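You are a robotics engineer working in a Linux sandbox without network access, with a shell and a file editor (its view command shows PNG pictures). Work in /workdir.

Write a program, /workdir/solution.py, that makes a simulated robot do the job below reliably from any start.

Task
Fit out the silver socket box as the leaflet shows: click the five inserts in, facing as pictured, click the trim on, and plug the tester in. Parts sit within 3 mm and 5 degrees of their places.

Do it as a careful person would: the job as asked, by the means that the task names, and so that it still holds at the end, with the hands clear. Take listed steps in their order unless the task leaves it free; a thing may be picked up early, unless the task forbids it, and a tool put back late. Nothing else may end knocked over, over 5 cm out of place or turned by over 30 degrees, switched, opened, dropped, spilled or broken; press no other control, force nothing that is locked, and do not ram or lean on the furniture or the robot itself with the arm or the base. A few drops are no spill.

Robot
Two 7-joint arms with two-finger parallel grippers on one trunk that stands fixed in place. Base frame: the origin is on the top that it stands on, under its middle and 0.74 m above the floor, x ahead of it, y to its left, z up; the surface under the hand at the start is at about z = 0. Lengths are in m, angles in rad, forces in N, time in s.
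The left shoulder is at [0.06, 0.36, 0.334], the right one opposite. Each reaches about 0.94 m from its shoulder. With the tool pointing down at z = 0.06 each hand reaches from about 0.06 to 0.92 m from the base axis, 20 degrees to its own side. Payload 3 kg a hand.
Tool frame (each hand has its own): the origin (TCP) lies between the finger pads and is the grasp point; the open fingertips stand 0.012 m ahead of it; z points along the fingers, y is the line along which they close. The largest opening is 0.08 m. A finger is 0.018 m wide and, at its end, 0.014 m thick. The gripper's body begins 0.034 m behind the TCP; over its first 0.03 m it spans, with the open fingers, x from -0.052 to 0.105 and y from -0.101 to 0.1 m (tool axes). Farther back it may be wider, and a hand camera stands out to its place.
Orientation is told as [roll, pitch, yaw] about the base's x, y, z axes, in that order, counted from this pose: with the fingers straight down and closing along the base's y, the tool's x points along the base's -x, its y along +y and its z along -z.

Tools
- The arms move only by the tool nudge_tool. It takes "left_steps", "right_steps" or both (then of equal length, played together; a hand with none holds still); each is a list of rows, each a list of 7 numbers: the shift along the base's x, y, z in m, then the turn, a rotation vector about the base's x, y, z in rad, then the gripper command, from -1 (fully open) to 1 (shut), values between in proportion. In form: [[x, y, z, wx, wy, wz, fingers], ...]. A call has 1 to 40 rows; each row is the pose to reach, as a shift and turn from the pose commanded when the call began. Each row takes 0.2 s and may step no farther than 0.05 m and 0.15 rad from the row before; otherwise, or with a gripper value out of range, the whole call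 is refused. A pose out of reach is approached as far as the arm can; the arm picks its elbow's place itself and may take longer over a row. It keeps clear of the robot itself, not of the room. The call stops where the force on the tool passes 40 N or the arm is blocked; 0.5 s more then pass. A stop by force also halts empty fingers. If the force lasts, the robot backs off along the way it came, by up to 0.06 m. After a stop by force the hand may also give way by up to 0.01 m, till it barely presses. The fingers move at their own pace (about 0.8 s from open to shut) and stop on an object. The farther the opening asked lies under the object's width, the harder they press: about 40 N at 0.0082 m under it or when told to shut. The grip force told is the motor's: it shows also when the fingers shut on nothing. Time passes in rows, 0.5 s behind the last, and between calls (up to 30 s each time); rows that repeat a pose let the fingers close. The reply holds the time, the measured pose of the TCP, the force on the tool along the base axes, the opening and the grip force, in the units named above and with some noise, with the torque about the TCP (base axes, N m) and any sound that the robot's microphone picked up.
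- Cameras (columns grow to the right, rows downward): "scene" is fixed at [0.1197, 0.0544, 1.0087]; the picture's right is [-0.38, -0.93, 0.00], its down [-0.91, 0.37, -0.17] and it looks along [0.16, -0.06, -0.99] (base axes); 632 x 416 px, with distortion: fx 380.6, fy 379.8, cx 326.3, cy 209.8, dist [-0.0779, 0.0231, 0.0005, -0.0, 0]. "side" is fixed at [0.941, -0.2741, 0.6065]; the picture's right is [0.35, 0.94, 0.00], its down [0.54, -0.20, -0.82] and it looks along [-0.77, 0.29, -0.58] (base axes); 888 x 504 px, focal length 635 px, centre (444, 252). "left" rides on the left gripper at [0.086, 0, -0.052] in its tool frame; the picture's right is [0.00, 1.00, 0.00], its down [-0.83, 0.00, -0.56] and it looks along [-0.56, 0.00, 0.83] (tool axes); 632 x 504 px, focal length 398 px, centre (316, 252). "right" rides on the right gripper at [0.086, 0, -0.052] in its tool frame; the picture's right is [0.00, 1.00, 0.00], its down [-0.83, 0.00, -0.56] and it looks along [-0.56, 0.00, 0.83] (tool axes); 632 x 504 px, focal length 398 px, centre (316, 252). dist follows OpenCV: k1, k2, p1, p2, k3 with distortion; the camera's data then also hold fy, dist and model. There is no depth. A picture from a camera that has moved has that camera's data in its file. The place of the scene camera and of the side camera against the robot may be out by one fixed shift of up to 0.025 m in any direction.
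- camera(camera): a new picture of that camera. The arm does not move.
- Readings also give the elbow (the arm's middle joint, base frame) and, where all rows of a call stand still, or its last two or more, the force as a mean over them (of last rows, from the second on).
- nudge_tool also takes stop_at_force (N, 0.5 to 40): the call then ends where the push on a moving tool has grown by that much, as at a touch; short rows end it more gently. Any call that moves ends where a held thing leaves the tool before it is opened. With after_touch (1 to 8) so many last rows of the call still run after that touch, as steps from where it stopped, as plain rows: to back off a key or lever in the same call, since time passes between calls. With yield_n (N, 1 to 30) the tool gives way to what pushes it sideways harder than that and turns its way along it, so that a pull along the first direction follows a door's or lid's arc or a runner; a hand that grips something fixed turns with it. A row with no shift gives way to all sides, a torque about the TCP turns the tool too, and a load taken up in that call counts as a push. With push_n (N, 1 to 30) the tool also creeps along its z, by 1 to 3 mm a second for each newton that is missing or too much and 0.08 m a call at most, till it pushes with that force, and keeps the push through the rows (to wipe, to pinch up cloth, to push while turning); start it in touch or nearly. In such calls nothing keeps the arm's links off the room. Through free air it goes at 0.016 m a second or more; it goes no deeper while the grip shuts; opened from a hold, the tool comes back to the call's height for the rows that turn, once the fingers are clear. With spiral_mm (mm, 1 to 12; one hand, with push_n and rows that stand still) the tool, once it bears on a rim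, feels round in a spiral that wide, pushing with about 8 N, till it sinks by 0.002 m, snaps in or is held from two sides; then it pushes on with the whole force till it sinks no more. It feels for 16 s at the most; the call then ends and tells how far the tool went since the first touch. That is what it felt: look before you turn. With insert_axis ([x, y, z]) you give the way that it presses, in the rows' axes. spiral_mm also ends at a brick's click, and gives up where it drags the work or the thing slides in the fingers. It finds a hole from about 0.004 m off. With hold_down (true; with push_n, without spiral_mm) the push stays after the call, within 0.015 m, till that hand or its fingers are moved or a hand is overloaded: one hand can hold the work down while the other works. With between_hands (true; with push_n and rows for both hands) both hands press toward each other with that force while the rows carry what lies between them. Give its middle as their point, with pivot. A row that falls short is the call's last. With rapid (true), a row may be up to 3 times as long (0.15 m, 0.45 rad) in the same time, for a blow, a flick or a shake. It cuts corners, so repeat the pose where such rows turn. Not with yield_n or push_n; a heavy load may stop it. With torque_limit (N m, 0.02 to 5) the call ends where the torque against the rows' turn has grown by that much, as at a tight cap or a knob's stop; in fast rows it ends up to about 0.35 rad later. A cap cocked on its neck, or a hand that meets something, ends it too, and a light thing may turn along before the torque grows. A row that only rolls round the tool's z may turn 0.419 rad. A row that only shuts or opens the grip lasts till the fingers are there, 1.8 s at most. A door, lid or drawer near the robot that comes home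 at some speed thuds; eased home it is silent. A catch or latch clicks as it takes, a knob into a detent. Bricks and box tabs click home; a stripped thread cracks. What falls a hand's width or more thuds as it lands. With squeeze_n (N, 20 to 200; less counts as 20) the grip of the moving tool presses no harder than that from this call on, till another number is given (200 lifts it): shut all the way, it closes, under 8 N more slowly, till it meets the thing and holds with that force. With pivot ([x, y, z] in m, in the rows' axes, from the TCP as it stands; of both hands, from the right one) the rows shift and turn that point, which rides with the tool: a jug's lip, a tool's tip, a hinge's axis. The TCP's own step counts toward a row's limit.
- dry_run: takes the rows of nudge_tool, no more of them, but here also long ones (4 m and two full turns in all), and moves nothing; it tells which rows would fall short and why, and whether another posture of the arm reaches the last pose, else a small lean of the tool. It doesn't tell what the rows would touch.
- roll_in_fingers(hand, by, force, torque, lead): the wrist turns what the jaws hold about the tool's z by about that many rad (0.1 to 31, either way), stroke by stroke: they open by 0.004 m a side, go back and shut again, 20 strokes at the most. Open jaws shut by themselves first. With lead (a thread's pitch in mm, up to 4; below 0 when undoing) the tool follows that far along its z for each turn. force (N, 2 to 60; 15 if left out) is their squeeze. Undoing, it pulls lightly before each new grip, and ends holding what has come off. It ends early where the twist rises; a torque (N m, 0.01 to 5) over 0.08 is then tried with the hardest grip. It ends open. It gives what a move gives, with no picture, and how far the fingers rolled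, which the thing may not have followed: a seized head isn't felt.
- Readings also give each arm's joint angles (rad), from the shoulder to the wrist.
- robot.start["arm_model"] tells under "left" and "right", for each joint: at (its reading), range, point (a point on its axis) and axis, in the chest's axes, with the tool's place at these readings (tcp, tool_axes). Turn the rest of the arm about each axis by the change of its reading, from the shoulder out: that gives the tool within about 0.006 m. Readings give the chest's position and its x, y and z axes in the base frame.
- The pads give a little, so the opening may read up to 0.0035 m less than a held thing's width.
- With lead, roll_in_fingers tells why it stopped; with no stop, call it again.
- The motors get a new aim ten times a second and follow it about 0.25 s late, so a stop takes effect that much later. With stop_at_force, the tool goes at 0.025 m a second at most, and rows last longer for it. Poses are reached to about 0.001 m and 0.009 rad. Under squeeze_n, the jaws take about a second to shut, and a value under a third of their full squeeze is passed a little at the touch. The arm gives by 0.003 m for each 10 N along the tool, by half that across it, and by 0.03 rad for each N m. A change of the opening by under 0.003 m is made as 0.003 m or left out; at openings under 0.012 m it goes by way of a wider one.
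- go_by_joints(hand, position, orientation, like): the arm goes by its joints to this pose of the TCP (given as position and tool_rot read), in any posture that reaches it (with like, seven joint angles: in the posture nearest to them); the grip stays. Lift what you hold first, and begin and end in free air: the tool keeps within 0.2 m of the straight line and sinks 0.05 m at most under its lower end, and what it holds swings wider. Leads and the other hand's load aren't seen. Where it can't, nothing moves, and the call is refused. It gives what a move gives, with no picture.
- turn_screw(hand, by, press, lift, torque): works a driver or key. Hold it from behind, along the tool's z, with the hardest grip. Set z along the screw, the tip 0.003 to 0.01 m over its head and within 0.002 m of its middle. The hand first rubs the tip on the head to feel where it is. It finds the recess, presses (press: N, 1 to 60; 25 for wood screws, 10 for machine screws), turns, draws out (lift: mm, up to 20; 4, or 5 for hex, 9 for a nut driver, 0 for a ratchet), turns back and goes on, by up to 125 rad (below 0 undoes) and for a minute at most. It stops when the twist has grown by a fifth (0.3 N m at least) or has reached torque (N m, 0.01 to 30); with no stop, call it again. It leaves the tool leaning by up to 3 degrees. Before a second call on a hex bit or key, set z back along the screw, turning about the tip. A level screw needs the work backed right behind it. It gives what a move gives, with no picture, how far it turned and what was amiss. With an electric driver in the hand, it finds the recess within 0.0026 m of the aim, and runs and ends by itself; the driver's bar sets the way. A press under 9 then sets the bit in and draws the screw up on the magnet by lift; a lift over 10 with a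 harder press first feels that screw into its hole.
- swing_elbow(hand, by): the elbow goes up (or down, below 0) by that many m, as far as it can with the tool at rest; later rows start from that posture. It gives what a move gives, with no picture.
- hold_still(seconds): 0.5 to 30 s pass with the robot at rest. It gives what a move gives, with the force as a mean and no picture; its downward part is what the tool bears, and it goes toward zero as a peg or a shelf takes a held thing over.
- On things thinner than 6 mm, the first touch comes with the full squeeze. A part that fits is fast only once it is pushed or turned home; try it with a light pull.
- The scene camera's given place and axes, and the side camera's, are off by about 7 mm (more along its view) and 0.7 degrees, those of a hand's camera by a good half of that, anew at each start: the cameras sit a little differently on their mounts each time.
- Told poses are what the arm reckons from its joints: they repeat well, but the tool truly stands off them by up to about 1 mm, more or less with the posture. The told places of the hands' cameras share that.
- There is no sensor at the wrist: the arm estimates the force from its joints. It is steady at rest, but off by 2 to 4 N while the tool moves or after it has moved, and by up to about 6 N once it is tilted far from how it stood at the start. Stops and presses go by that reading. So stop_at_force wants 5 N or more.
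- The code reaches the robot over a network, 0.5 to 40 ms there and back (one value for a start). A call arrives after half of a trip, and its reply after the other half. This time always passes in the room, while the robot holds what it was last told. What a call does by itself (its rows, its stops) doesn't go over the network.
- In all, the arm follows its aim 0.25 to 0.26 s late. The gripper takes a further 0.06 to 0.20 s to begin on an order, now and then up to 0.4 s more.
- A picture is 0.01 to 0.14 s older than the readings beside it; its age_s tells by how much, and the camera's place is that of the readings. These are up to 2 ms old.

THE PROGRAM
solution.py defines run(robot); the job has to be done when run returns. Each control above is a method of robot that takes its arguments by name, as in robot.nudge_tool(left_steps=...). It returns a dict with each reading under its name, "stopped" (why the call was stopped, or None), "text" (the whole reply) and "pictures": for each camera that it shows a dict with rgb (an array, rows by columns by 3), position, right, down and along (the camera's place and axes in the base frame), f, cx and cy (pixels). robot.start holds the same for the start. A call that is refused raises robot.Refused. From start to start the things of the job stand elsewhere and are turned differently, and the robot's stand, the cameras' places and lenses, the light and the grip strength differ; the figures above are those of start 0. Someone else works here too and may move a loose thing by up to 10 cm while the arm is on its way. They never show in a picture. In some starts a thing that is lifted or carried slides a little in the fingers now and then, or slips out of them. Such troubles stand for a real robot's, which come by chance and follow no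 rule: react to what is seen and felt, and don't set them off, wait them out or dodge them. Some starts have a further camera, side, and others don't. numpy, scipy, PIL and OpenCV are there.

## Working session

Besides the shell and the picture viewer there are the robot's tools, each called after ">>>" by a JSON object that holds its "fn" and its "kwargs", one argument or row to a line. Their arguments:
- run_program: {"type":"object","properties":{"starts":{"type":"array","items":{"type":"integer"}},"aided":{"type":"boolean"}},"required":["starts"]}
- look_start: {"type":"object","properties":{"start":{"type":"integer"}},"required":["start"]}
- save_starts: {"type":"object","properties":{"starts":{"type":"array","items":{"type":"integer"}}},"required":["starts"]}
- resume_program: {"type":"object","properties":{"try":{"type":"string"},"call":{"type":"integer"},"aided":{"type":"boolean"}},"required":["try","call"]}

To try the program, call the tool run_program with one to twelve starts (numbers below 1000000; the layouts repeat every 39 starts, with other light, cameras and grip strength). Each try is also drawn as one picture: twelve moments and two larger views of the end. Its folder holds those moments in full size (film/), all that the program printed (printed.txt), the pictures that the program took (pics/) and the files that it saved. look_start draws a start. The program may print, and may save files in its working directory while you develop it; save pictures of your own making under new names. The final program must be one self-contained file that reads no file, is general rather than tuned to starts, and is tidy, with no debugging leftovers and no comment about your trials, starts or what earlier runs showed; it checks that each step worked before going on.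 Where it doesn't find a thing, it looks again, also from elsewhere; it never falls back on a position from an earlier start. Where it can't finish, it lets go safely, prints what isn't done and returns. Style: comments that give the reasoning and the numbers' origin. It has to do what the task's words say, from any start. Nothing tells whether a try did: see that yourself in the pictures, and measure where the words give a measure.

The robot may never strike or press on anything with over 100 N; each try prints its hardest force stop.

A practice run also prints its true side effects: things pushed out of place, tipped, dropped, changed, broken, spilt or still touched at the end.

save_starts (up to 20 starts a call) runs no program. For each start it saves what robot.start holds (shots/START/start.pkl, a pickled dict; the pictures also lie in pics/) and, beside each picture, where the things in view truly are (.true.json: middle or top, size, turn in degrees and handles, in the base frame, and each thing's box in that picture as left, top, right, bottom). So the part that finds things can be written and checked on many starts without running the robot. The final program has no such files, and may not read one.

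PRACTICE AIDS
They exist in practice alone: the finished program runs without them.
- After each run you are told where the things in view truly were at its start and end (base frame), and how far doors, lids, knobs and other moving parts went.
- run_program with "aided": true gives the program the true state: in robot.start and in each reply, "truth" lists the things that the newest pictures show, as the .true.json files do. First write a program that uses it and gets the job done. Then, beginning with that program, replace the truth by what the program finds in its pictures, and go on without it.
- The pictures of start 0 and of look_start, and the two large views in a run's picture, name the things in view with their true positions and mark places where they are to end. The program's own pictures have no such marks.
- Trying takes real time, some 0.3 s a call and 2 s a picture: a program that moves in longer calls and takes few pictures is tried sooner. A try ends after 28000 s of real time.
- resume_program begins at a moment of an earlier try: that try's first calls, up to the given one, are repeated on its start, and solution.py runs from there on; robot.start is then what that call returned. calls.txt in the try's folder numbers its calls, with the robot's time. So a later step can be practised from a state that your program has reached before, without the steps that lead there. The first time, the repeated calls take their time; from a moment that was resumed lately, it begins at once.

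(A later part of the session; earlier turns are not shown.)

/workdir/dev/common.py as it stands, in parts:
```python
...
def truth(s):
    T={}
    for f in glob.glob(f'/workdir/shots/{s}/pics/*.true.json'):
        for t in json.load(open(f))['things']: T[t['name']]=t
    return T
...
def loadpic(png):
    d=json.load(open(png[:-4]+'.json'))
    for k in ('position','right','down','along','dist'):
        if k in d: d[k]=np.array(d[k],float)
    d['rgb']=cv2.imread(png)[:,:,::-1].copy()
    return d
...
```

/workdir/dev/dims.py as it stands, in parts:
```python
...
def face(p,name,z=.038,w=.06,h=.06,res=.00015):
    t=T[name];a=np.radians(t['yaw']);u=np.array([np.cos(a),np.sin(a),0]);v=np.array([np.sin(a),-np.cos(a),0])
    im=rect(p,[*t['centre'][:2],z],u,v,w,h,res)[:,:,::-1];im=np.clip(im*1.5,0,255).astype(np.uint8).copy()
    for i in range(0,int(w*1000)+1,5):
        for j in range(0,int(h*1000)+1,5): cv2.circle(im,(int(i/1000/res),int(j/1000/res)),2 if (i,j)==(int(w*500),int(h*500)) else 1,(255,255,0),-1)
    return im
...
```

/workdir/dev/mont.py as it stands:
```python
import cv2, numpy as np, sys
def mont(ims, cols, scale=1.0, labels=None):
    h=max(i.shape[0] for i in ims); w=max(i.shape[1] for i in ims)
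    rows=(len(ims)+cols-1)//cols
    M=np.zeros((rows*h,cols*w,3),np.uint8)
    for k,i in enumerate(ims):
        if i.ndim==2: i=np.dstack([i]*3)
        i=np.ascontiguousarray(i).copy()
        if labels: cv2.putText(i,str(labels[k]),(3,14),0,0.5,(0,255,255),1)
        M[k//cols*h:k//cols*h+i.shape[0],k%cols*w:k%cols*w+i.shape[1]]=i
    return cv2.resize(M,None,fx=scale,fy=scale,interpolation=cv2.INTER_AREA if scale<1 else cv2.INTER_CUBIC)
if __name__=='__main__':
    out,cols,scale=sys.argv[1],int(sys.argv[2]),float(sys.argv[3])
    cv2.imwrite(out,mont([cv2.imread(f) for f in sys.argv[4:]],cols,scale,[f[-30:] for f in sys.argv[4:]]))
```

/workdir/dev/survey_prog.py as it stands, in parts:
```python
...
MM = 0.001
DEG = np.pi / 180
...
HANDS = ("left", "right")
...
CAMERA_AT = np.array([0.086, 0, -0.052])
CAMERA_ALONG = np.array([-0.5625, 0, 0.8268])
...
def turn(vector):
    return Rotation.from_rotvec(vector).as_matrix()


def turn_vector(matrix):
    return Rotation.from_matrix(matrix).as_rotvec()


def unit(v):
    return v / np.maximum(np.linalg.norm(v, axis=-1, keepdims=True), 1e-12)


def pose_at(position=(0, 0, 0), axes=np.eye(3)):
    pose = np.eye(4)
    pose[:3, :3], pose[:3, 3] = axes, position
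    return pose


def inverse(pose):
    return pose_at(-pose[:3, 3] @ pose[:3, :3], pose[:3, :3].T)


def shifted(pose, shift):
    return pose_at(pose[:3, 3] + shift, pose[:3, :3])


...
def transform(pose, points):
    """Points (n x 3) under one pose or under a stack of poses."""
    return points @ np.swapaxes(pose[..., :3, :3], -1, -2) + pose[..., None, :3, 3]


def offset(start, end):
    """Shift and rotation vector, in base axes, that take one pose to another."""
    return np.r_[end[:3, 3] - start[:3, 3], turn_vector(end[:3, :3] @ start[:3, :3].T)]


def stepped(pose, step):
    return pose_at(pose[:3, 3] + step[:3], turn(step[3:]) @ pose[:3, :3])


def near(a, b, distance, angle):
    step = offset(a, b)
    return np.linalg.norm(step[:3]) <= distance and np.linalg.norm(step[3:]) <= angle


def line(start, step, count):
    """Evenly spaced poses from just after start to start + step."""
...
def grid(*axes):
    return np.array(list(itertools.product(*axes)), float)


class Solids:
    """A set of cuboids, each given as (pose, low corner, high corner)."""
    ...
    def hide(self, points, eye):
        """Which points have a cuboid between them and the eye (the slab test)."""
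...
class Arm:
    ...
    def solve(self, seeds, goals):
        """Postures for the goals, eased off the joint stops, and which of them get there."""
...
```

View /workdir/v/a.png

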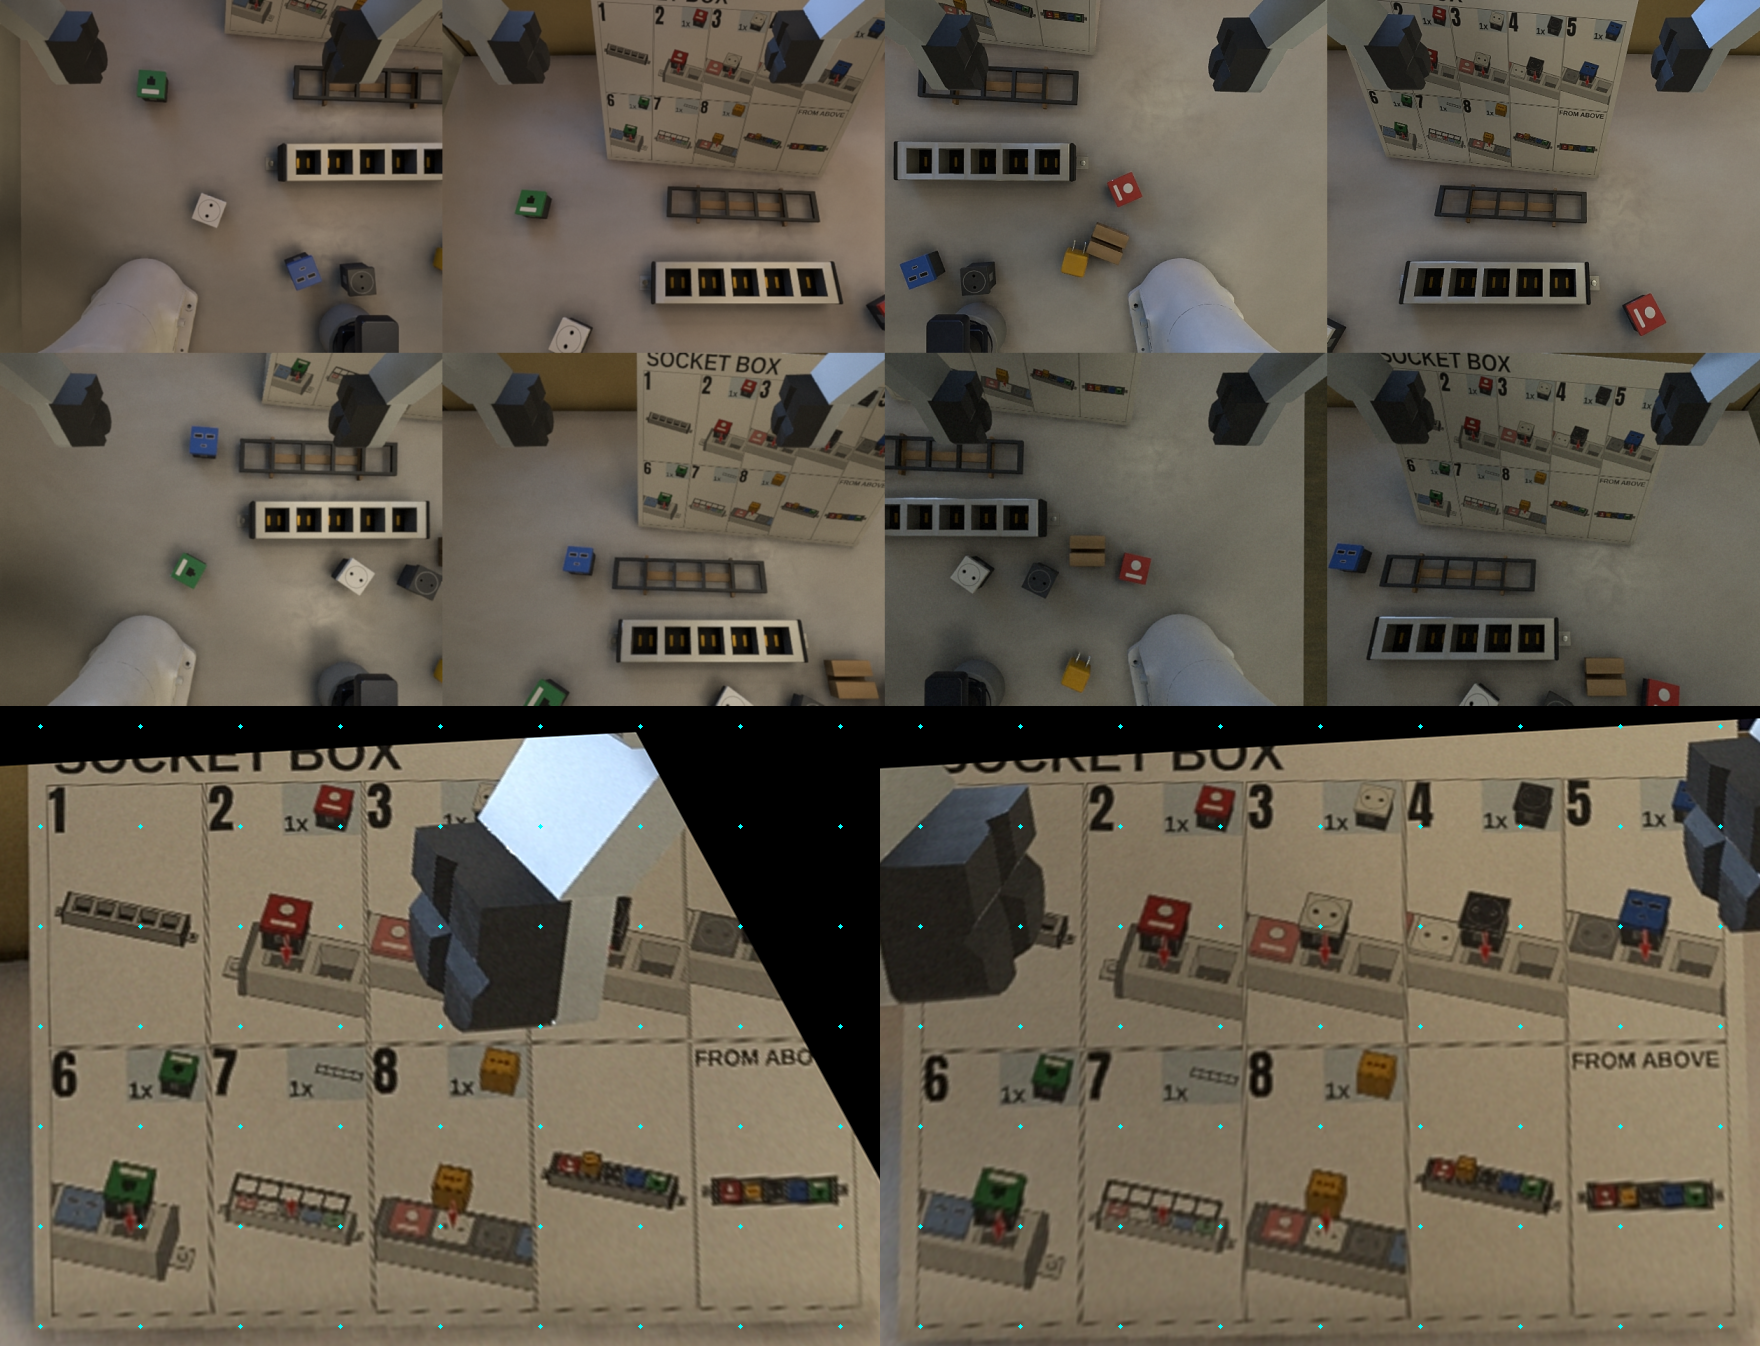

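```bash
cd /workdir/dev
cat > parts/b_shapes.py <<'E'
# ------------------------------------------------------------------------------------ shapes
# Sizes are the parts' own, in mm. Each part's axes are those of the leaflet's view from above:
# x to the right, y away from the reader, z up.

# For each colour, the mix of red, green and blue that drops where an area of that colour ends.
# The mixes for hues add up to nothing, so shadows on the grey bench leave no edge in them.
CHANNELS = {"light": (0.33, 0.33, 0.33), "dark": (-0.33, -0.33, -0.33), "red": (1, -0.5, -0.5),
            "green": (-0.7, 1, -0.3), "blue": (-0.7, -0.3, 1), "yellow": (0.6, 0.4, -1),
            "wood": (0.8, 0.2, -1), "metal": (0.33, 0.33, 0.33)}
COLOURS = list(CHANNELS)
MIXES = np.array(list(CHANNELS.values()), np.float32)
METAL = COLOURS.index("metal")      # mirrors its surroundings: its edges may rise or drop
# Hue and its tolerance (degrees), and the saturation from which on the colour is certain.
HUES = {"red": (0, 18, 0.4), "green": (140, 35, 0.35), "blue": (222, 20, 0.5),
        "yellow": (43, 12, 0.66), "wood": (32, 12, 0.3)}

# An OUTLINE shows only where the surface turns away from the camera; a BORDER parts two colours
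# on one face; a STROKE is a thin printed line.
OUTLINE, BORDER, STROKE = range(3)
EDGE = np.dtype([("point", float, 3), ("along", float, 3), ("face", float, 3),
                 ("other", float, 3), ("radius", float), ("colour", int), ("kind", int),
                 ("detail", bool)])
PATCH = np.dtype([("point", float, 3), ("face", float, 3), ("colour", int)])


def rectangle(x0, x1, y0, y1):
    return np.array([[x0, y0], [x1, y0], [x1, y1], [x0, y1]], float)


def circle(x, y, radius):
    count = int(np.clip(2 * radius, 8, 24))
    angles = np.arange(count) * 2 * np.pi / count
    return [x, y] + radius / np.cos(np.pi / count) * np.c_[np.cos(angles), np.sin(angles)]


class Shape:
    """A thing as cuboids (its bulk) and as sample points of its edges and colours (its look)."""

    def __init__(self, colour, spacing=4, ups=(Z,), twofold=True):
        self.colour, self.spacing = colour, spacing
        self.ups = ups                  # the own axes that can point up when it lies at rest
        self.twofold = twofold          # it is the same after half a turn about its z
        self.cuboids = []
        self.edges, self.patches = np.zeros(0, EDGE), np.zeros(0, PATCH)

    def edge(self, a, b, face, other, colour, kind=OUTLINE, radius=0.0, detail=False):
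        a, b = np.array(a, float), np.array(b, float)
        count = max(1, int(np.linalg.norm(b - a) / self.spacing))
        self.edges = np.append(self.edges, np.array(
            [((a + (b - a) * k / (count + 1)) * MM, unit(b - a), face, other, radius * MM,
              COLOURS.index(colour), kind, detail) for k in range(1, count + 1)], EDGE))

    def paint(self, points, face, colour):
        self.patches = np.append(self.patches, np.array(
            [(p * MM, face, COLOURS.index(colour)) for p in points], PATCH))

    def bulk(self, low, high):
        self.cuboids.append((np.multiply(low, MM), np.multiply(high, MM)))

    def walls(self, corners, bottom, top, colour, radius=0.0):
        """The outline of an upright prism; corners run anticlockwise, or clockwise for a hole."""
        normals = unit(np.cross(np.c_[np.roll(corners, -1, 0) - corners, np.zeros(4)], Z))
        for k, (a, b) in enumerate(zip(corners, np.roll(corners, -1, 0))):
            self.edge([*a, top], [*b, top], Z, normals[k], colour, radius=radius)
            self.edge([*a, bottom], [*b, bottom], -Z, normals[k], colour, radius=radius)
            if np.cross(normals[k - 1], normals[k])[2] > 0:
                self.edge([*a, bottom], [*a, top], normals[k - 1], normals[k], colour,
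                          radius=radius)

    def block(self, low, high, colour, radius=0.0):
        self.bulk(low, high)
        a, b = np.add(low, radius), np.subtract(high, radius)
        self.walls(rectangle(a[0], b[0], a[1], b[1]), a[2], b[2], colour, radius)
        counts = np.maximum(1, np.subtract(high, low) // 8).astype(int)
        spans = [lo + (hi - lo) * (np.arange(n) + 0.5) / n for lo, hi, n in zip(low, high, counts)]
        for axis in range(3):
            for sign, level in ((-1, low[axis]), (1, high[axis])):
                points = grid(*spans[:axis], [level], *spans[axis + 1:])
                self.paint(points, sign * np.eye(3)[axis], colour)

    def mark(self, corners, level, colour, kind=BORDER):
        """Something printed on, or cut into, the top face."""
        for a, b in zip(corners, np.roll(corners, -1, 0)):
            outward = unit(np.cross([*(b - a), 0], Z))
            self.edge([*a, level], [*b, level], Z, outward, colour, kind, detail=True)
        if kind == BORDER:
            covered = [p["face"][2] > 0 and cv2.pointPolygonTest(
                corners.astype(np.float32), tuple(p["point"][:2] / MM), True) > -1
                for p in self.patches]
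            self.patches = self.patches[~np.array(covered, bool)]

    def placed(self, pose, grow=0.0):
        return [(pose, low - grow, high + grow) for low, high in self.cuboids]

    def corners(self):
        return np.vstack([grid(*zip(low, high)) for low, high in self.cuboids])

    def resting(self, place, axes, floor=0.0):
        """The pose with these axes whose lowest corner is on the floor."""
        return pose_at([*place[:2], floor - (self.corners() @ axes[2]).min()], axes)


def insert_shape(colour, marks, twofold=False):
    shape = Shape(colour, ups=(Z, X, -X, Y, -Y, -Z), twofold=twofold)
    shape.block((-22.5, -22.5, 11), (22.5, 22.5, 19), colour, radius=0.8)
    shape.block((-20.25, -20.25, -19), (20.25, 20.25, 11), "dark", radius=0.8)
    for corners, *look in marks:
        shape.mark(corners, 19, *look)
    return shape


def tester_shape():
    shape = Shape("yellow", ups=(Y, X, -Z))
    shape.block((-20, -18, -17.5), (20, 18, 17.5), "yellow", radius=3)
    for x in (-9.5, 9.5):
        shape.bulk((x - 2, -2, -37.5), (x + 2, 2, -17.5))
        for side, front in itertools.product((X, -X), (Y, -Y)):
            shape.edge((x, 0, -38), (x, 0, -17.5), side, front, "metal", radius=2, detail=True)
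    for x in (-9, 0, 9):
        shape.mark(circle(x, 0, 3), 17.5, "dark")
    return shape


PITCH = 52          # from bay to bay
BAYS = PITCH * np.arange(-2, 3)


def trim_shape():
    shape = Shape("dark", spacing=8)
    shape.walls(rectangle(-136, 136, -29, 29), -4, 4, "dark")
    for x in BAYS:
        shape.walls(rectangle(x - 23.2, x + 23.2, -23.2, 23.2)[::-1], -4, 4, "dark")
    for y in (-26.1, 26.1):
        shape.bulk((-136, y - 2.9, -4), (136, y + 2.9, 4))
        shape.paint(grid(np.linspace(-130, 130, 16), [y], [4]), Z, "dark")
    for x0, x1 in zip(np.r_[-136, BAYS + 23.2], np.r_[BAYS - 23.2, 136]):
        shape.bulk((x0, -23.2, -4), (x1, 23.2, 4))
        shape.paint(grid([(x0 + x1) / 2], [-12, 0, 12], [4]), Z, "dark")
    return shape


def box_shape():
    """Its origin is the middle of its top face."""
    shape = Shape("light", spacing=7)
    shape.bulk((-146, -30.5, -42), (146, 30.5, 0))
    shape.bulk((-170, -12, -42), (170, 12, -36))
    for x in BAYS:
        shape.mark(rectangle(x - 20.75, x + 20.75, -20.75, 20.75), 0, "dark")
    shape.paint(grid(np.linspace(-130, 130, 11), [-25, 25], [0]), Z, "light")
    shape.paint(grid(BAYS, [-8, 0, 8], [0]), Z, "dark")
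    return shape


def stand_shape():
    shape = Shape("wood", spacing=5)
    shape.block((-30, -26, -12.5), (30, 26, 12.5), "wood")
    shape.mark(rectangle(-30, 30, -4.5, 4.5), 12.5, "dark")
    return shape


HOLES = [(circle(x, 0, 3.1), "dark") for x in (-9.5, 9.5)]
INSERTS = ("red insert", "white insert", "black insert", "blue insert", "green insert")
SHAPES = {
    "red insert": insert_shape("red", [(circle(0, 5.7, 8.2), "light"),
                                       (rectangle(-13.5, 13.5, -15.7, -9.6), "light")]),
    "white insert": insert_shape("light", HOLES + [(circle(0, 0, 18.1), "dark", STROKE)], True),
    "black insert": insert_shape("dark", HOLES + [(circle(0, 0, 18.1), "light", STROKE)], True),
    "blue insert": insert_shape("blue", [(rectangle(-16.4, -3.5, 4.6, 11.1), "dark"),
                                         (rectangle(3.5, 16.4, 4.6, 11.1), "dark"),
                                         (rectangle(-4.2, 4.2, -10, -7), "dark")]),
    "green insert": insert_shape("green", [
        (rectangle(-14.3, 14.3, 9.9, 17.2), "light"),
        (np.array([[-7.2, 2.7], [-7.2, -8.2], [-3.1, -8.2], [-3.1, -12.6], [3.1, -12.6],
                   [3.1, -8.2], [7.2, -8.2], [7.2, 2.7]]), "dark")]),
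    "tester": tester_shape(), "trim": trim_shape(), "box": box_shape(), "stand": stand_shape()}
BOX_TOP = 42 * MM
FACE_TOP = BOX_TOP + 8 * MM     # face plates and trim are equally thick and lie on the box
FACING = turn(-90 * DEG * Z)    # the leaflet's axes for a reader who stands where the robot does

# The leaflet is an A3 board that leans back at 62 degrees. It is located, as an obstacle, by its
# step numbers and drawings: mm to the right of its middle and up from its foot.
LEAN = turn(62 * DEG * X)
INK = MM * np.array(
    [(x, 259, 0) for x in (-190, -110, -53, -30, 50, 106, 130, 187)]
    + [(x, 204, 0) for x in (-157, -77, 82, 163)]
    + [(x, 126, 0) for x in (-190, -132, -110, -29, 29)]
    + [(-157, 66, 0), (4, 69, 0), (61, 77, 0), (86, 73, 0), (111, 68, 0)]
    + [(x, 67, 0) for x in (141, 166, 191)]) @ LEAN.T


E
cat > parts/c_vision.py <<'E'
# ------------------------------------------------------------------------------------- sight

Fit = namedtuple("Fit", "score pose")
NOTHING = Fit(0.0, None)
# How far a fit may leave its first guess: shifts, then turns.
LEVEL = np.array([0.02, 0.02, 0.4 * MM, 0.2 * DEG, 0.2 * DEG, 0.5])
LOOSE = np.array([0.02, 0.02, 0.01, 0.2, 0.2, 0.5])


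def ramp(value, zero, one):
    return np.clip((value - zero) / (one - zero), 0, 1)


def best_of(fits):
    return max(fits, key=lambda fit: fit.score, default=NOTHING)


class Camera:
    """What is learnt about a hand camera: its error on its mount, and its colour for the bench."""

    def __init__(self):
        self.mount, self.grey = np.eye(4), None


class View:
    """One picture of a hand camera, with its colours given as shares of the bench's."""

    def __init__(self, picture, camera, tool, gap):
        rgb = picture["rgb"].astype(np.float32)
        if camera.grey is None:
            camera.grey = np.median(rgb.reshape(-1, 3), axis=0)
        self.camera, self.rgb, self.f = camera, rgb / camera.grey, picture["f"]
        # The told centre counts from the corner of the first pixel, an array from its middle.
        self.centre = np.array([picture["cx"], picture["cy"]]) - 0.5
        self.size = np.array(rgb.shape[1::-1])
        axes = np.array([picture["right"], picture["down"], picture["along"]]).T
        self.told = pose_at(picture["position"], turn(turn_vector(axes)))
        self.fingers = [(tool @ pose_at(sign * gap / 2 * Y, np.diag([sign, sign, 1])),
                         np.multiply(low, MM), np.multiply(high, MM)) for sign in (1, -1)
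                        for low, high in (((-10.5, -1, -8), (10.5, 16, 13.5)),
                                          ((-12, 5, -45), (12, 27, -6)))]
        self.likeness = self._likeness(cv2.GaussianBlur(self.rgb, (0, 0), 1))

    @staticmethod
    def _likeness(rgb):
        """For each colour, how well each pixel agrees with it (0 to 1)."""
        hue, saturation, value = cv2.split(cv2.cvtColor(rgb, cv2.COLOR_RGB2HSV))
        maps = {name: ramp(np.abs((hue - middle + 180) % 360 - 180), 1.5 * width, width)
                * ramp(saturation, full - 0.18, full) * ramp(saturation * value, 0.06, 0.14)
                for name, (middle, width, full) in HUES.items()}
        maps["wood"] *= ramp(saturation, 0.68, 0.55)
        maps["light"] = ramp(value, 0.9, 1.25) * ramp(saturation, 0.4, 0.25)
        maps["dark"] = ramp(value, 0.85, 0.6) * ramp(saturation * value, 0.3, 0.18)
        maps["metal"] = np.zeros_like(value)
        return np.array([maps[name] for name in COLOURS], np.float32)

    @property
    def pose(self):
        return self.told @ self.camera.mount

    @property
    def eye(self):
        return self.pose[:3, 3]

    def project(self, points):
        local = (points - self.eye) @ self.pose[:3, :3]
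        return self.centre + self.f * local[..., :2] / np.maximum(local[..., 2:], MM)

    def shows(self, points, cuboids=()):
        pixels = self.project(points)
        inside = ((pixels > 4) & (pixels < self.size - 5)).all(-1)
        return inside & ~Solids([*self.fingers, *cuboids]).hide(points, self.eye)

    @staticmethod
    def sample(image, pixels):
        flat = np.clip(pixels, -9, 9999).astype(np.float32).reshape(len(pixels), -1, 2)
        values = cv2.remap(image, flat, None, cv2.INTER_LINEAR, borderMode=cv2.BORDER_REPLICATE)
        return values.reshape(pixels.shape[:-1] + image.shape[2:])


def edges_of(shape, pose, eye):
    """The edge samples that face the eye, in the base frame; "other" points across the edge."""
    own_eye = transform(inverse(pose), eye[None])[0]
    edges = shape.edges.copy()
    sight = unit(own_eye - edges["point"])
    first, second = (edges["face"] * sight).sum(1), (edges["other"] * sight).sum(1)
    outline = edges["kind"] == OUTLINE
    across = unit(np.cross(edges["along"], sight))
    outward = edges["other"] + outline[:, None] * edges["face"]
    edges["other"] = across * np.sign((across * outward).sum(1, keepdims=True))
    edges["point"] += edges["radius"][:, None] * edges["other"]
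    edges = edges[np.where(outline, first * second < 0, first > 0.15)]
    edges = edges[~Solids(shape.placed(np.eye(4), -1.3 * MM)).hide(edges["point"], own_eye)]
    edges["point"] = transform(pose, edges["point"])
    for key in ("along", "other"):
        edges[key] = edges[key] @ pose[:3, :3].T
    return edges


def patches_of(shape, pose, eye):
    """The colour samples that face the eye, and the share of area that each stands for."""
    own_eye = transform(inverse(pose), eye[None])[0]
    weight = (shape.patches["face"] * unit(own_eye - shape.patches["point"])).sum(1)
    keep = weight > 0.15
    keep[keep] = ~Solids(shape.placed(np.eye(4), -0.3 * MM)).hide(shape.patches["point"][keep],
                                                                  own_eye)
    patches = shape.patches[keep]
    patches["point"] = transform(pose, patches["point"])
    return patches, weight[keep]


Match = namedtuple("Match", "edges gradient miss trust")


def match(view, shape, pose, others, reach):
    """Look across each expected edge, up to reach pixels, for the edge in the picture.

    Gives for each sample the pixels that it moves per metre, how many pixels away the picture's
    edge lies, and how clear that is (0 to 1)."""
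    edges = edges_of(shape, pose, view.eye)
    edges = edges[view.shows(edges["point"], others)]
    if not len(edges):
        return Match(edges, np.zeros((0, 3)), np.zeros(0), np.zeros(0))
    pixels = view.project(edges["point"])
    flow = (view.project(edges["point"][:, None] + 1e-5 * np.eye(3)) - pixels[:, None]) / 1e-5
    along = unit((edges["along"][..., None] * flow).sum(1))
    across = along[:, ::-1] * [1, -1]
    across *= np.sign(((edges["other"][..., None] * flow).sum(1) * across).sum(1, keepdims=True))
    steps = np.arange(-np.ceil(reach) - 3, np.ceil(reach) + 3.1, 0.5)
    strips = (pixels[:, None, None] + steps[:, None, None] * across[:, None, None]
              + np.arange(-1.5, 2)[:, None] * along[:, None, None])
    profile = (view.sample(view.rgb, strips).mean(2) * MIXES[edges["colour"]][:, None]).sum(2)
    slope = np.gradient(cv2.GaussianBlur(profile, (11, 1), 1.4), 0.5, axis=1)
    response = np.where((edges["kind"] == STROKE)[:, None], -np.gradient(slope, 0.5, axis=1),
                        np.where((edges["colour"] == METAL)[:, None], np.abs(slope), -slope))
    before, here, after = response[:, 4:-6], response[:, 5:-5], response[:, 6:-4]
    steps = steps[5:-5]
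    peaks = np.where((here >= before) & (here > after), np.maximum(here, 0), 0)
    pick = np.arange(len(edges)), (peaks * np.exp(-1.5 * (steps / reach) ** 2)).argmax(1)
    bend = np.minimum(before[pick] - 2 * here[pick] + after[pick], -1e-9)
    miss = steps[pick[1]] + np.clip(0.25 * (before[pick] - after[pick]) / bend, -0.5, 0.5)
    # The cameras' grain makes slopes of up to about 0.01 a pixel.
    return Match(edges, (flow * across[:, None]).sum(2), miss, ramp(peaks[pick], 0.01, 0.035))


def equations(found, centre, reach):
    """Weighted rows that tie a small shift, and turn about the centre, to the edges' misses."""
    weight = np.sqrt(found.trust) / (1 + (found.miss / (0.5 * reach)) ** 2)
    rows = np.c_[found.gradient, np.cross(found.edges["point"] - centre, found.gradient)]
    return rows * weight[:, None], found.miss * weight


def reaches(view, pose, doubt):
    """Ever shorter search widths, in pixels, for a pose that may be out by doubt."""
    first = doubt * view.f / np.linalg.norm(pose[:3, 3] - view.eye)
    return np.r_[np.geomspace(max(first, 3), 2, 5), 2]


def refine(views, shape, guess, others=(), slack=LEVEL, axes=np.eye(3), doubt=3 * MM):
    """Gauss-Newton fit of the pose to the edges; slack is given along the axes."""
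    pose, prior = guess, np.kron(np.eye(2), axes.T) / slack[:, None]
    for widths in zip(*[reaches(view, guess, doubt) for view in views]):
        parts = [equations(match(view, shape, pose, others, reach), pose[:3, 3], reach)
                 for view, reach in zip(views, widths)]
        rows, wanted = map(np.concatenate, zip((prior, prior @ offset(pose, guess)), *parts))
        pose = stepped(pose, np.linalg.solve(rows.T @ rows, rows.T @ wanted))
    return Fit(agreement(views, shape, pose, others), pose)


def colour_agreement(views, shape, pose, others):
    """How well the colours agree (0 to 1), and the largest share of the thing that a view shows."""
    total = count = share = 0.0
    for view in views:
        patches, weight = patches_of(shape, pose, view.eye)
        shown = weight * view.shows(patches["point"], others)
        columns, rows = np.clip(view.project(patches["point"]).round(), 0, view.size - 1).T
        total += shown @ view.likeness[patches["colour"], rows.astype(int), columns.astype(int)]
        count += shown.sum()
        share = max(share, shown.sum() / max(weight.sum(), 1e-9))
    return total / max(count, 1e-9), share


def agreement(views, shape, pose, others=()):
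    """How well outline, details and colours agree with the pictures (0 to 1)."""
    hits, detail = [], []
    for view in views:
        # Shapes and poses are good to about 0.6 mm, edges to about a pixel.
        tolerance = np.hypot(0.9, 0.6 * MM * view.f / np.linalg.norm(pose[:3, 3] - view.eye))
        found = match(view, shape, pose, others, 2 * tolerance)
        hits.append(found.trust * np.exp(-0.5 * (found.miss / tolerance) ** 2))
        detail.append(found.edges["detail"])
    hits, detail = np.concatenate(hits), np.concatenate(detail)
    colours, share = colour_agreement(views, shape, pose, others)
    weight = 1.0 + detail
    return hits @ weight / (weight.sum() + 2) * np.sqrt(colours) * ramp(share, 0.1, 0.4)


def turns_with(ups, step, span=360):
    """Axes for a thing that has one of the ups on top, for every heading."""
    tips = [Rotation.align_vectors([Z], [up])[0].as_matrix() for up in ups]
    return [turn(yaw * DEG * Z) @ tip for tip in tips for yaw in np.arange(0, span, step)]


def search(view, shape, turns, place, radius, cell, others=(), floor=0.0):
    """Slide the shape, in each of the turns, over a plan view about the place; best first."""
    poses = [shape.resting(place, axes, floor) for axes in turns]
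    level = transform(poses[0], shape.corners())[:, 2].max()
    slide = int(radius / cell)
    spread = int((np.linalg.norm(shape.corners(), axis=1).max() + 0.035) / cell)
    span = np.arange(-slide - spread, slide + spread + 1) * cell
    points = grid(place[0] + span, place[1] + span, [level])
    pixels = view.project(points).reshape(len(span), len(span), 2)
    shown = view.shows(points, others).reshape(len(span), len(span))
    plan = view.sample(cv2.GaussianBlur(view.rgb, (0, 0), 0.8), pixels)
    # Sixteen maps a colour for its edges by direction, and one for the colour itself. What is
    # hidden speaks neither for nor against a pose.
    maps = np.zeros((len(COLOURS), 17) + shown.shape, np.float32)
    for colour in {*shape.edges["colour"], *shape.patches["colour"]}:
        slopes = np.array(np.gradient(plan @ MIXES[colour]))
        steepness = np.hypot(*slopes) + 1e-6
        for k in range(16):
            drop = -(np.cos(k * np.pi / 8) * slopes[0] + np.sin(k * np.pi / 8) * slopes[1])
            drop = np.abs(drop) if colour == METAL else drop
            maps[colour, k] = cv2.blur(ramp(drop, 0.02, 0.07) * (drop / steepness) ** 4, (2, 2))
        maps[colour, 16] = view.sample(view.likeness[colour], pixels)
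    maps[..., ~shown] = 0.3
    windows = np.lib.stride_tricks.sliding_window_view(maps, (2 * slide + 1,) * 2, axis=(2, 3))
    eye = view.eye

    def on_plan(points):
        return eye[:2] + (points - eye)[:, :2] * (level - eye[2]) / (points - eye)[:, 2:]

    def cells(points):
        found = np.round((on_plan(points) - place[:2]) / cell).astype(int)
        return tuple(np.clip(found + spread, 0, 2 * spread).T)

    fits = []
    for pose in poses:
        edges, (patches, weight) = edges_of(shape, pose, eye), patches_of(shape, pose, eye)
        if not len(edges) or not len(patches):
            continue
        at = on_plan(edges["point"])
        across = (on_plan(edges["point"] + 1e-4 * edges["along"]) - at)[:, ::-1] * [1, -1]
        outward = on_plan(edges["point"] + 1e-4 * edges["other"]) - at
        across *= np.sign((across * outward).sum(1, keepdims=True))
        way = np.round(np.arctan2(across[:, 1], across[:, 0]) * 8 / np.pi).astype(int) % 16
        total = windows[(edges["colour"], way, *cells(edges["point"]))].mean(0)
        total = total + np.tensordot((weight / weight.sum()).astype(np.float32),
                                     windows[(patches["colour"], 16, *cells(patches["point"]))], 1)
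        best = np.array(np.unravel_index(total.argmax(), total.shape))
        fits.append(Fit(total.max() / 2, shifted(pose, np.r_[(best - slide) * cell, 0])))
    return sorted(fits, key=lambda fit: -fit.score)


def distinct(fits, count):
    kept = []
    for fit in fits:
        if not any(near(fit.pose, other.pose, 0.01, 22 * DEG) for other in kept):
            kept.append(fit)
            if len(kept) == count:
                break
    return kept


def spots(view, colour, others, least, level=0.03):
    """Places on the bench where a part-sized area has more of the colour than its surroundings."""
    xs, ys = np.arange(-0.08, 0.75, 4 * MM), np.arange(-0.72, 0.72, 4 * MM)
    points = grid(xs, ys, [level]).reshape(len(xs), len(ys), 3)
    plan = view.sample(view.likeness[COLOURS.index(colour)], view.project(points))
    plan[plan > 0] *= view.shows(points[plan > 0], others)
    plan = cv2.blur(plan, (9, 9)) - 0.6 * cv2.blur(plan, (25, 25))
    places = []
    while plan.max() > least and len(places) < 3:
        i, j = np.unravel_index(plan.argmax(), plan.shape)
        places.append((plan[i, j], points[i, j]))
        plan[max(i - 10, 0):i + 11, max(j - 10, 0):j + 11] = 0
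    return places


def settle_facing(views, shape, fit, others, slack):
    """The outlines are nearly the same after quarter turns: let marks and pins decide."""
    upright = np.eye(3)[np.abs(fit.pose[2, :3]).argmax()]
    axis = upright if shape is SHAPES["tester"] else Z
    return best_of([fit] + [refine(views, shape, fit.pose @ pose_at(axes=turn(k * DEG * axis)),
                                   others, slack) for k in (90, 180, 270)])


def find_resting(view, shape, place, others, ups, floor=0.0):
    fits = search(view, shape, turns_with(ups, 10), place, 0.03, 1.5 * MM, others, floor)
    fit = best_of(refine([view], shape, f.pose, others) for f in distinct(fits, 3))
    return settle_facing([view], shape, fit, others, LEVEL) if fit.score > 0.3 else fit


def find_tumbled(view, shape, place, others, floor=0.0):
    """For a thing that leans on something: any of 60 evenly spread own directions may be up."""
    heights, angles = np.linspace(-1, 1, 60), np.arange(60) * np.pi * (3 - np.sqrt(5))
    ups = np.c_[np.sqrt(1 - heights ** 2)[:, None] * np.c_[np.cos(angles), np.sin(angles)], heights]
    turns = turns_with([*shape.ups, *ups], 15)
    fits = search(view, shape, turns, place, 0.027, 1.8 * MM, others, floor)
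    fits = [refine([view], shape, f.pose, others, LOOSE, doubt=5 * MM) for f in distinct(fits, 16)]
    if not fits:
        return NOTHING
    fit = refine([view], shape, best_of(fits).pose, others, LOOSE)
    return settle_facing([view], shape, fit, others, LOOSE)


def find_long(views, shape, turns, others=(), floor=0.0):
    """Search the whole work area for the box or the trim."""
    return best_of(refine([view], shape, fit.pose, others, doubt=6 * MM) for view in views
                   for fit in search(view, shape, turns, (0.33, 0), 0.33, 3 * MM, others, floor)[:3])


def find_leaflet(views):
    """The pose of the middle of the leaflet's foot, by where its print shows as dark blots."""
    blots = []
    for view in views:
        grey = np.log(view.rgb.mean(2) + 0.05)
        paper = cv2.morphologyEx(cv2.blur(grey, (3, 3)), cv2.MORPH_CLOSE, np.ones((35, 35)))
        ink = ramp(paper - grey, 0.25, 0.6).astype(np.float32)
        blots.append(cv2.GaussianBlur(ink, (0, 0), 5) - cv2.GaussianBlur(ink, (0, 0), 16))

    def best(trials):
        points = INK @ (turn(trials[:, 2:] * Z) @ FACING).swapaxes(1, 2)
        points = (points + trials[:, None] * [1, 1, 0]).swapaxes(0, 1)
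        total = count = 0
        for view, blot in zip(views, blots):
            shown = np.array([view.shows(row) for row in points])
            total = total + (view.sample(blot, view.project(points)) * shown).sum(0)
            count = count + shown.sum(0)
        score = total / (count + 10)
        return score.max(), trials[score.argmax()]

    _, trial = best(grid(np.arange(0.38, 0.68, 0.01), np.arange(-0.4, 0.44, 0.01),
                         np.arange(-20, 21, 4) * DEG))
    for step in (3 * MM, MM):
        score, trial = best(trial + grid(*[np.arange(-4, 5)] * 3) * [step, step, 4 * step])
    return Fit(score, pose_at([*trial[:2], 0], turn(trial[2] * Z) @ FACING))


def calibrate(views, box):
    """Fit the box's pose and the camera's error on its mount to views from several sides.

    The mount's error turns with the hand while the box stays, which tells the two apart."""
    camera, shape, guess = views[0].camera, SHAPES["box"], box
    # A hand camera is out by about 4 mm and 0.4 degrees; the box is screwed flat to the bench.
    prior = np.diag(1 / np.r_[0.02, 0.02, 0.1 * MM, 0.05 * DEG, 0.05 * DEG, 0.1,
                              [4 * MM] * 3, [0.4 * DEG] * 3])
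    for widths in zip(*[np.repeat(reaches(view, box, 9 * MM), 2) for view in views]):
        parts = [(prior, prior @ np.r_[offset(box, guess), offset(camera.mount, np.eye(4))])]
        for view, reach in zip(views, widths):
            found = match(view, shape, box, (), reach)
            rows, wanted = equations(found, box[:3, 3], reach)
            own = equations(found, view.eye, reach)[0] @ np.kron(np.eye(2), view.told[:3, :3])
            parts.append((np.c_[rows, -own], wanted))
        rows, wanted = map(np.concatenate, zip(*parts))
        step = np.linalg.solve(rows.T @ rows, rows.T @ wanted)
        box, camera.mount = stepped(box, step[:6]), stepped(camera.mount, step[6:])
    return Fit(agreement(views, shape, box), box)


E
cat > lib.py <<'E'
from common import *
import glob as _g
exec(compile(''.join(open(f).read() for f in sorted(_g.glob('/workdir/dev/parts/*.py'))),'/workdir/dev/all.py','exec'))
open('/workdir/dev/all.py','w').write(''.join(open(f).read() for f in sorted(_g.glob('/workdir/dev/parts/*.py'))))
CAM=pose_at(CAMERA_AT,turn(turn_vector(np.array([[0,1,0],[-.8268,0,-.5625],CAMERA_ALONG]).T)))
def mkview(f,cam,gap=.08):
    p=loadpic(f);told=pose_at(p['position'],turn(turn_vector(np.array([p['right'],p['down'],p['along']]).T)))
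    v=View(p,cam,told@inverse(CAM),gap);v.raw=p['rgb'];v.file=f;return v
TN={'red insert':'red breaker insert','white insert':'white socket insert','black insert':'black socket insert','blue insert':'blue charger insert','green insert':'green network insert','tester':'yellow socket tester','trim':'black trim frame','stand':'tester stand'}
def tpose(T,n):
    t=T.get(TN[n])
    if not t: return None
    R=turn(t['yaw']*DEG*Z)
    if n=='tester': R=R@turn(t['tilt']*DEG*X); return pose_at(t['centre']+R[:,2]*.01,R)
    return pose_at(t['centre'],R)
def err(n,a,b):
    o=min([offset(b@pose_at(axes=turn(k*np.pi*Z)),a) for k in range(1+SHAPES[n].twofold)],key=lambda o:np.linalg.norm(o[3:]))
    return np.round(np.r_[o[:3]*1000,o[3:]/DEG],1)
def draw(v,items,k=2,crop=None,others=()):
    im=cv2.resize(np.clip(v.rgb[:,:,::-1]*150,0,255).astype(np.uint8),None,fx=k,fy=k,interpolation=cv2.INTER_CUBIC)
    for n,p in items:
        m=match(v,SHAPES[n],p,others,3)
        for uv,mi,tr in zip(v.project(m.edges['point']),m.miss,m.trust):
            cv2.circle(im,tuple(((uv+.5)*k-.5).round().astype(int).tolist()),1,(0,255,0) if tr>.5 and abs(mi)<1 else (0,255,255) if tr>.5 else (255,0,255),-1)
    if crop is not None:
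        c=((v.project(items[0][1][:3,3])+.5)*k);im=cv2.getRectSubPix(im,(crop,crop),tuple(c.tolist()))
    return im[::-1,::-1]
E
cat > t1.py <<'E'
from lib import *
import time
for d in sorted(glob.glob('../runs/005_start*')):
    s=int(d.split('start')[1]);T=truth(s);cams={h:Camera() for h in HANDS}
    V=[mkview(f,cams['left' if 'left' in f else 'right']) for f in sorted(glob.glob(d+'/pics/*.png')) if '/000' not in f]
    t0=time.time()
    lf=find_leaflet([V[1],V[4]]);t=T['socket box leaflet'];R=turn(t['yaw']*DEG*Z);t1=time.time()
    box=find_long([V[1],V[4]],SHAPES['box'],[turn(a*DEG*Z)@FACING for a in range(-20,21,2)]);t2=time.time()
    c=[calibrate(V[k:k+3],box.pose) for k in (0,3)]
    oth=SHAPES['box'].placed(c[0].pose);t3=time.time()
    trim=find_long([V[1],V[4]],SHAPES['trim'],turns_with([Z],2,180),oth)
    print(s,'leaf %.2f'%lf.score,err('box',lf.pose,pose_at(np.r_[t['centre'][:2],0]-R[:,1]*.0965,R))[[0,1,5]],'box %.2f %.2f %.2f'%(box.score,c[0].score,c[1].score),c[0].pose[:2,3],c[1].pose[:2,3],'trim %.2f'%trim.score,err('trim',trim.pose,tpose(T,'trim'))[[0,1,5]],np.round([t1-t0,t2-t1,t3-t2,time.time()-t3],1))
    oth+=[(lf.pose@pose_at(axes=LEAN),(-.21,0,-.005),(.21,.3,0))]+SHAPES['trim'].placed(trim.pose)
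    for n in [*INSERTS,'tester','stand']:
        o=[];t0=time.time()
        for v in V:
            for w,pl in spots(v,SHAPES[n].colour,oth,.35):
                f=find_resting(v,SHAPES[n],pl,oth,SHAPES[n].ups[:1]);tp=tpose(T,n)
                if tp is None: o.append('%.2f?'%f.score);continue
                e=err(n,f.pose,tp);D=np.linalg.norm(e[:3]);A=np.linalg.norm(e[3:])
                if D>30: o+=['X%.2f'%f.score]*int(f.score>.25)
                else: o.append('%.2f'%f.score+('' if D<2.5 and A<3 else '(%.0f,%.0f)'%(D,A)))
        print('   ',n[:5],*o,'t%.1f'%(time.time()-t0),end='')
    print()
E
python3 t1.py
```

```text
1 leaf 0.28 [ 0.5  6.7 -0.5] box 0.84 0.89 0.69 [0.2997 0.073 ] [0.3052 0.0747] trim 0.81 [ 2.4  1.  -0.2] [0.9 1.  0.1 2.1]
    red i 0.90(3,1) 0.89(3,0) 0.90 0.90(7,1) 0.90(4,1) 0.95(5,1) t1.3    white 0.85 0.90(6,1) t3.1    black 0.75(3,0) X0.27 0.41(9,8) 0.79(6,1) X0.26 X0.25 t2.8    blue  0.79 0.75 t0.4    green 0.92 0.93 t0.5    teste 0.81 0.81(7,1) 0.77(3,1) t0.6    stand 0.87? 0.25? 0.20? 0.84? 0.84? 0.16? 0.77? 0.33? 0.85? 0.24? 0.25? 0.85? 0.18? 0.12? 0.87? t2.3
11 leaf 0.32 [10.   4.9 -0.6] box 0.70 0.84 0.71 [ 0.2995 -0.0276] [ 0.2989 -0.0224] trim 0.73 [ 2.2 -2.4 -0.6] [0.9 1.  0.1 1.9]
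    red i 0.94(3,0) 0.91(3,0) 0.87(4,0) t0.7    white 0.85 0.82(4,0) t3.3    black 0.65(4,1) X0.29 X0.33 0.78 0.65 X0.27 t2.8    blue  0.73 0.74 0.76 0.78(3,0) 0.73(4,0) 0.79(3,0) t1.1    green 0.89 0.86 0.90 t0.6    teste 0.90(8,167) 0.84(4,13) 0.59(5,167) 0.65(4,16) t0.7    stand 0.37? 0.21? 0.73? 0.15? 0.14? 0.27? 0.28? 0.74? 0.20? 0.28? 0.67? 0.20? 0.16? 0.83? 0.10? t2.2
12 leaf 0.29 [ 1.1  2.6 -0.6] box 0.76 0.87 0.83 [0.3    0.0748] [0.2989 0.0767] trim 0.79 [ 2.3  2.2 -0.2] [0.9 1.1 0.1 1.8]
    red i 0.96 0.91 t0.5    white 0.75 0.84 0.79 0.87 0.91 0.85 t3.2    black 0.77 0.76 X0.28 0.70 X0.35 0.74 X0.31 X0.27 t2.9    blue  0.75 0.86 t0.4    green 0.93 0.93 t0.5    teste 0.82 0.79 0.58 t0.6    stand 0.88? 0.23? 0.16? 0.87? 0.18? 0.12? 0.74? 0.35? 0.81? 0.16? 0.20? 0.90? 0.13? 0.16? 0.89? t2.3
2 leaf 0.33 [-0.9 -0.4  0.3] box 0.88 0.90 0.90 [0.2498 0.0226] [0.2489 0.0259] trim 0.78 [ 2.4 -1.4  0.5] [0.9 1.  0.1 2. ]
    red i 0.94 0.94 t0.5    white X0.41 t3.2    black X0.31 0.74(3,1) 0.34(6,13) X0.29 X0.37 X0.42 X0.30 0.76 t2.9    blue  0.70(3,0) 0.76(3,0) 0.75 0.82 t0.8    green 0.91 0.93 0.87 t0.7    teste 0.78(4,1) 0.80 0.70 0.81 t1.0    stand 0.20? 0.15? 0.09? 0.15? 0.83? 0.19? 0.91? 0.27? 0.23? 0.13? 0.14? 0.15? 0.85? 0.17? t2.1
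3 leaf 0.32 [ 7.4  7.1 -0.9] box 0.92 0.92 0.66 [ 0.2988 -0.0274] [ 0.2994 -0.0226] trim 0.77 [ 2.3 -0.8 -0.9] [0.8 1.  0.1 1.9]
    red i 0.96 0.85 t0.5    white 0.88 0.89 X0.25 t3.1    black X0.26 X0.28 X0.36 X0.37 0.83(3,0) X0.28 0.14(12,76) t2.8    blue  0.82 0.88 0.79(3,0) 0.75(3,0) 0.82(3,0) t0.9    green 0.92(3,1) 0.95(4,1) 0.93(4,0) t0.7    teste 0.79(5,0) 0.69(3,0) 0.64(7,91) t0.6    stand X0.40 0.84(6,1) 0.84 X0.25 X0.40 0.77 0.86 t2.1
5 leaf 0.32 [ 3.4  4.4 -0.6] box 0.71 0.75 0.74 [0.2484 0.1744] [0.248  0.1769] trim 0.77 [-0.1  0.4  0.4] [0.8 1.  0.1 1.8]
    red i 0.86 0.92 0.87 0.94(3,0) 0.92(3,0) 0.90(3,0) t1.2    white 0.81 t3.0    black 0.33(9,67) 0.72 0.30(12,64) X0.31 0.57 0.82 0.42(11,34) t2.9    blue  0.77 0.75 t0.5    green 0.84 0.86 t0.5    teste 0.83 0.63 0.73(3,0) 0.84(3,0) t1.1    stand 0.71? 0.14? 0.15? 0.25? 0.12? 0.15? 0.53? 0.74? 0.27? 0.83? 0.23? 0.10? 0.15? 0.12? 0.13? 0.84? 0.84? 0.22? t2.7
6 leaf 0.32 [ 6.   5.9 -0.2] box 0.83 0.83 0.85 [ 0.2986 -0.0271] [ 0.2999 -0.0256] trim 0.79 [ 3.2  2.7 -0.4] [0.8 1.  0.1 1.9]
    red i 0.94 0.91 0.79 t0.7    white 0.81(2,0) 0.87(3,0) 0.75(3,0) t3.1    black X0.39 X0.27 0.76(4,1) 0.76(4,1) 0.82 X0.27 X0.38 X0.29 0.21(17,45) t2.9    blue  0.76(3,0) 0.84(3,0) 0.86 t0.7    green 0.92 0.91(3,1) t0.5    teste 0.82 0.67 t0.5    stand 0.22? 0.23? 0.21? 0.20? 0.84? 0.20? 0.35? 0.22? 0.14? 0.20? 0.81? t1.7
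9 leaf 0.32 [-0.   5.9 -0.4] box 0.85 0.79 0.87 [0.2986 0.0228] [0.3002 0.0267] trim 0.77 [1.6 1.  0.3] [0.9 1.  0.1 2. ]
    red i 0.87 0.89 t0.5    white 0.80(3,0) 0.85(3,0) 0.84 0.87 t2.9    black 0.77(3,0) X0.26 0.25(17,40) X0.28 X0.25 X0.30 0.83 t2.9    blue  0.73 0.78 0.82(3,1) t0.6    green 0.93 0.92(3,0) t0.5    teste 0.78 t0.3    stand 0.78(4,0) 0.10(28,24) 0.83 X0.25 X0.27 0.83 0.90 t2.1
```

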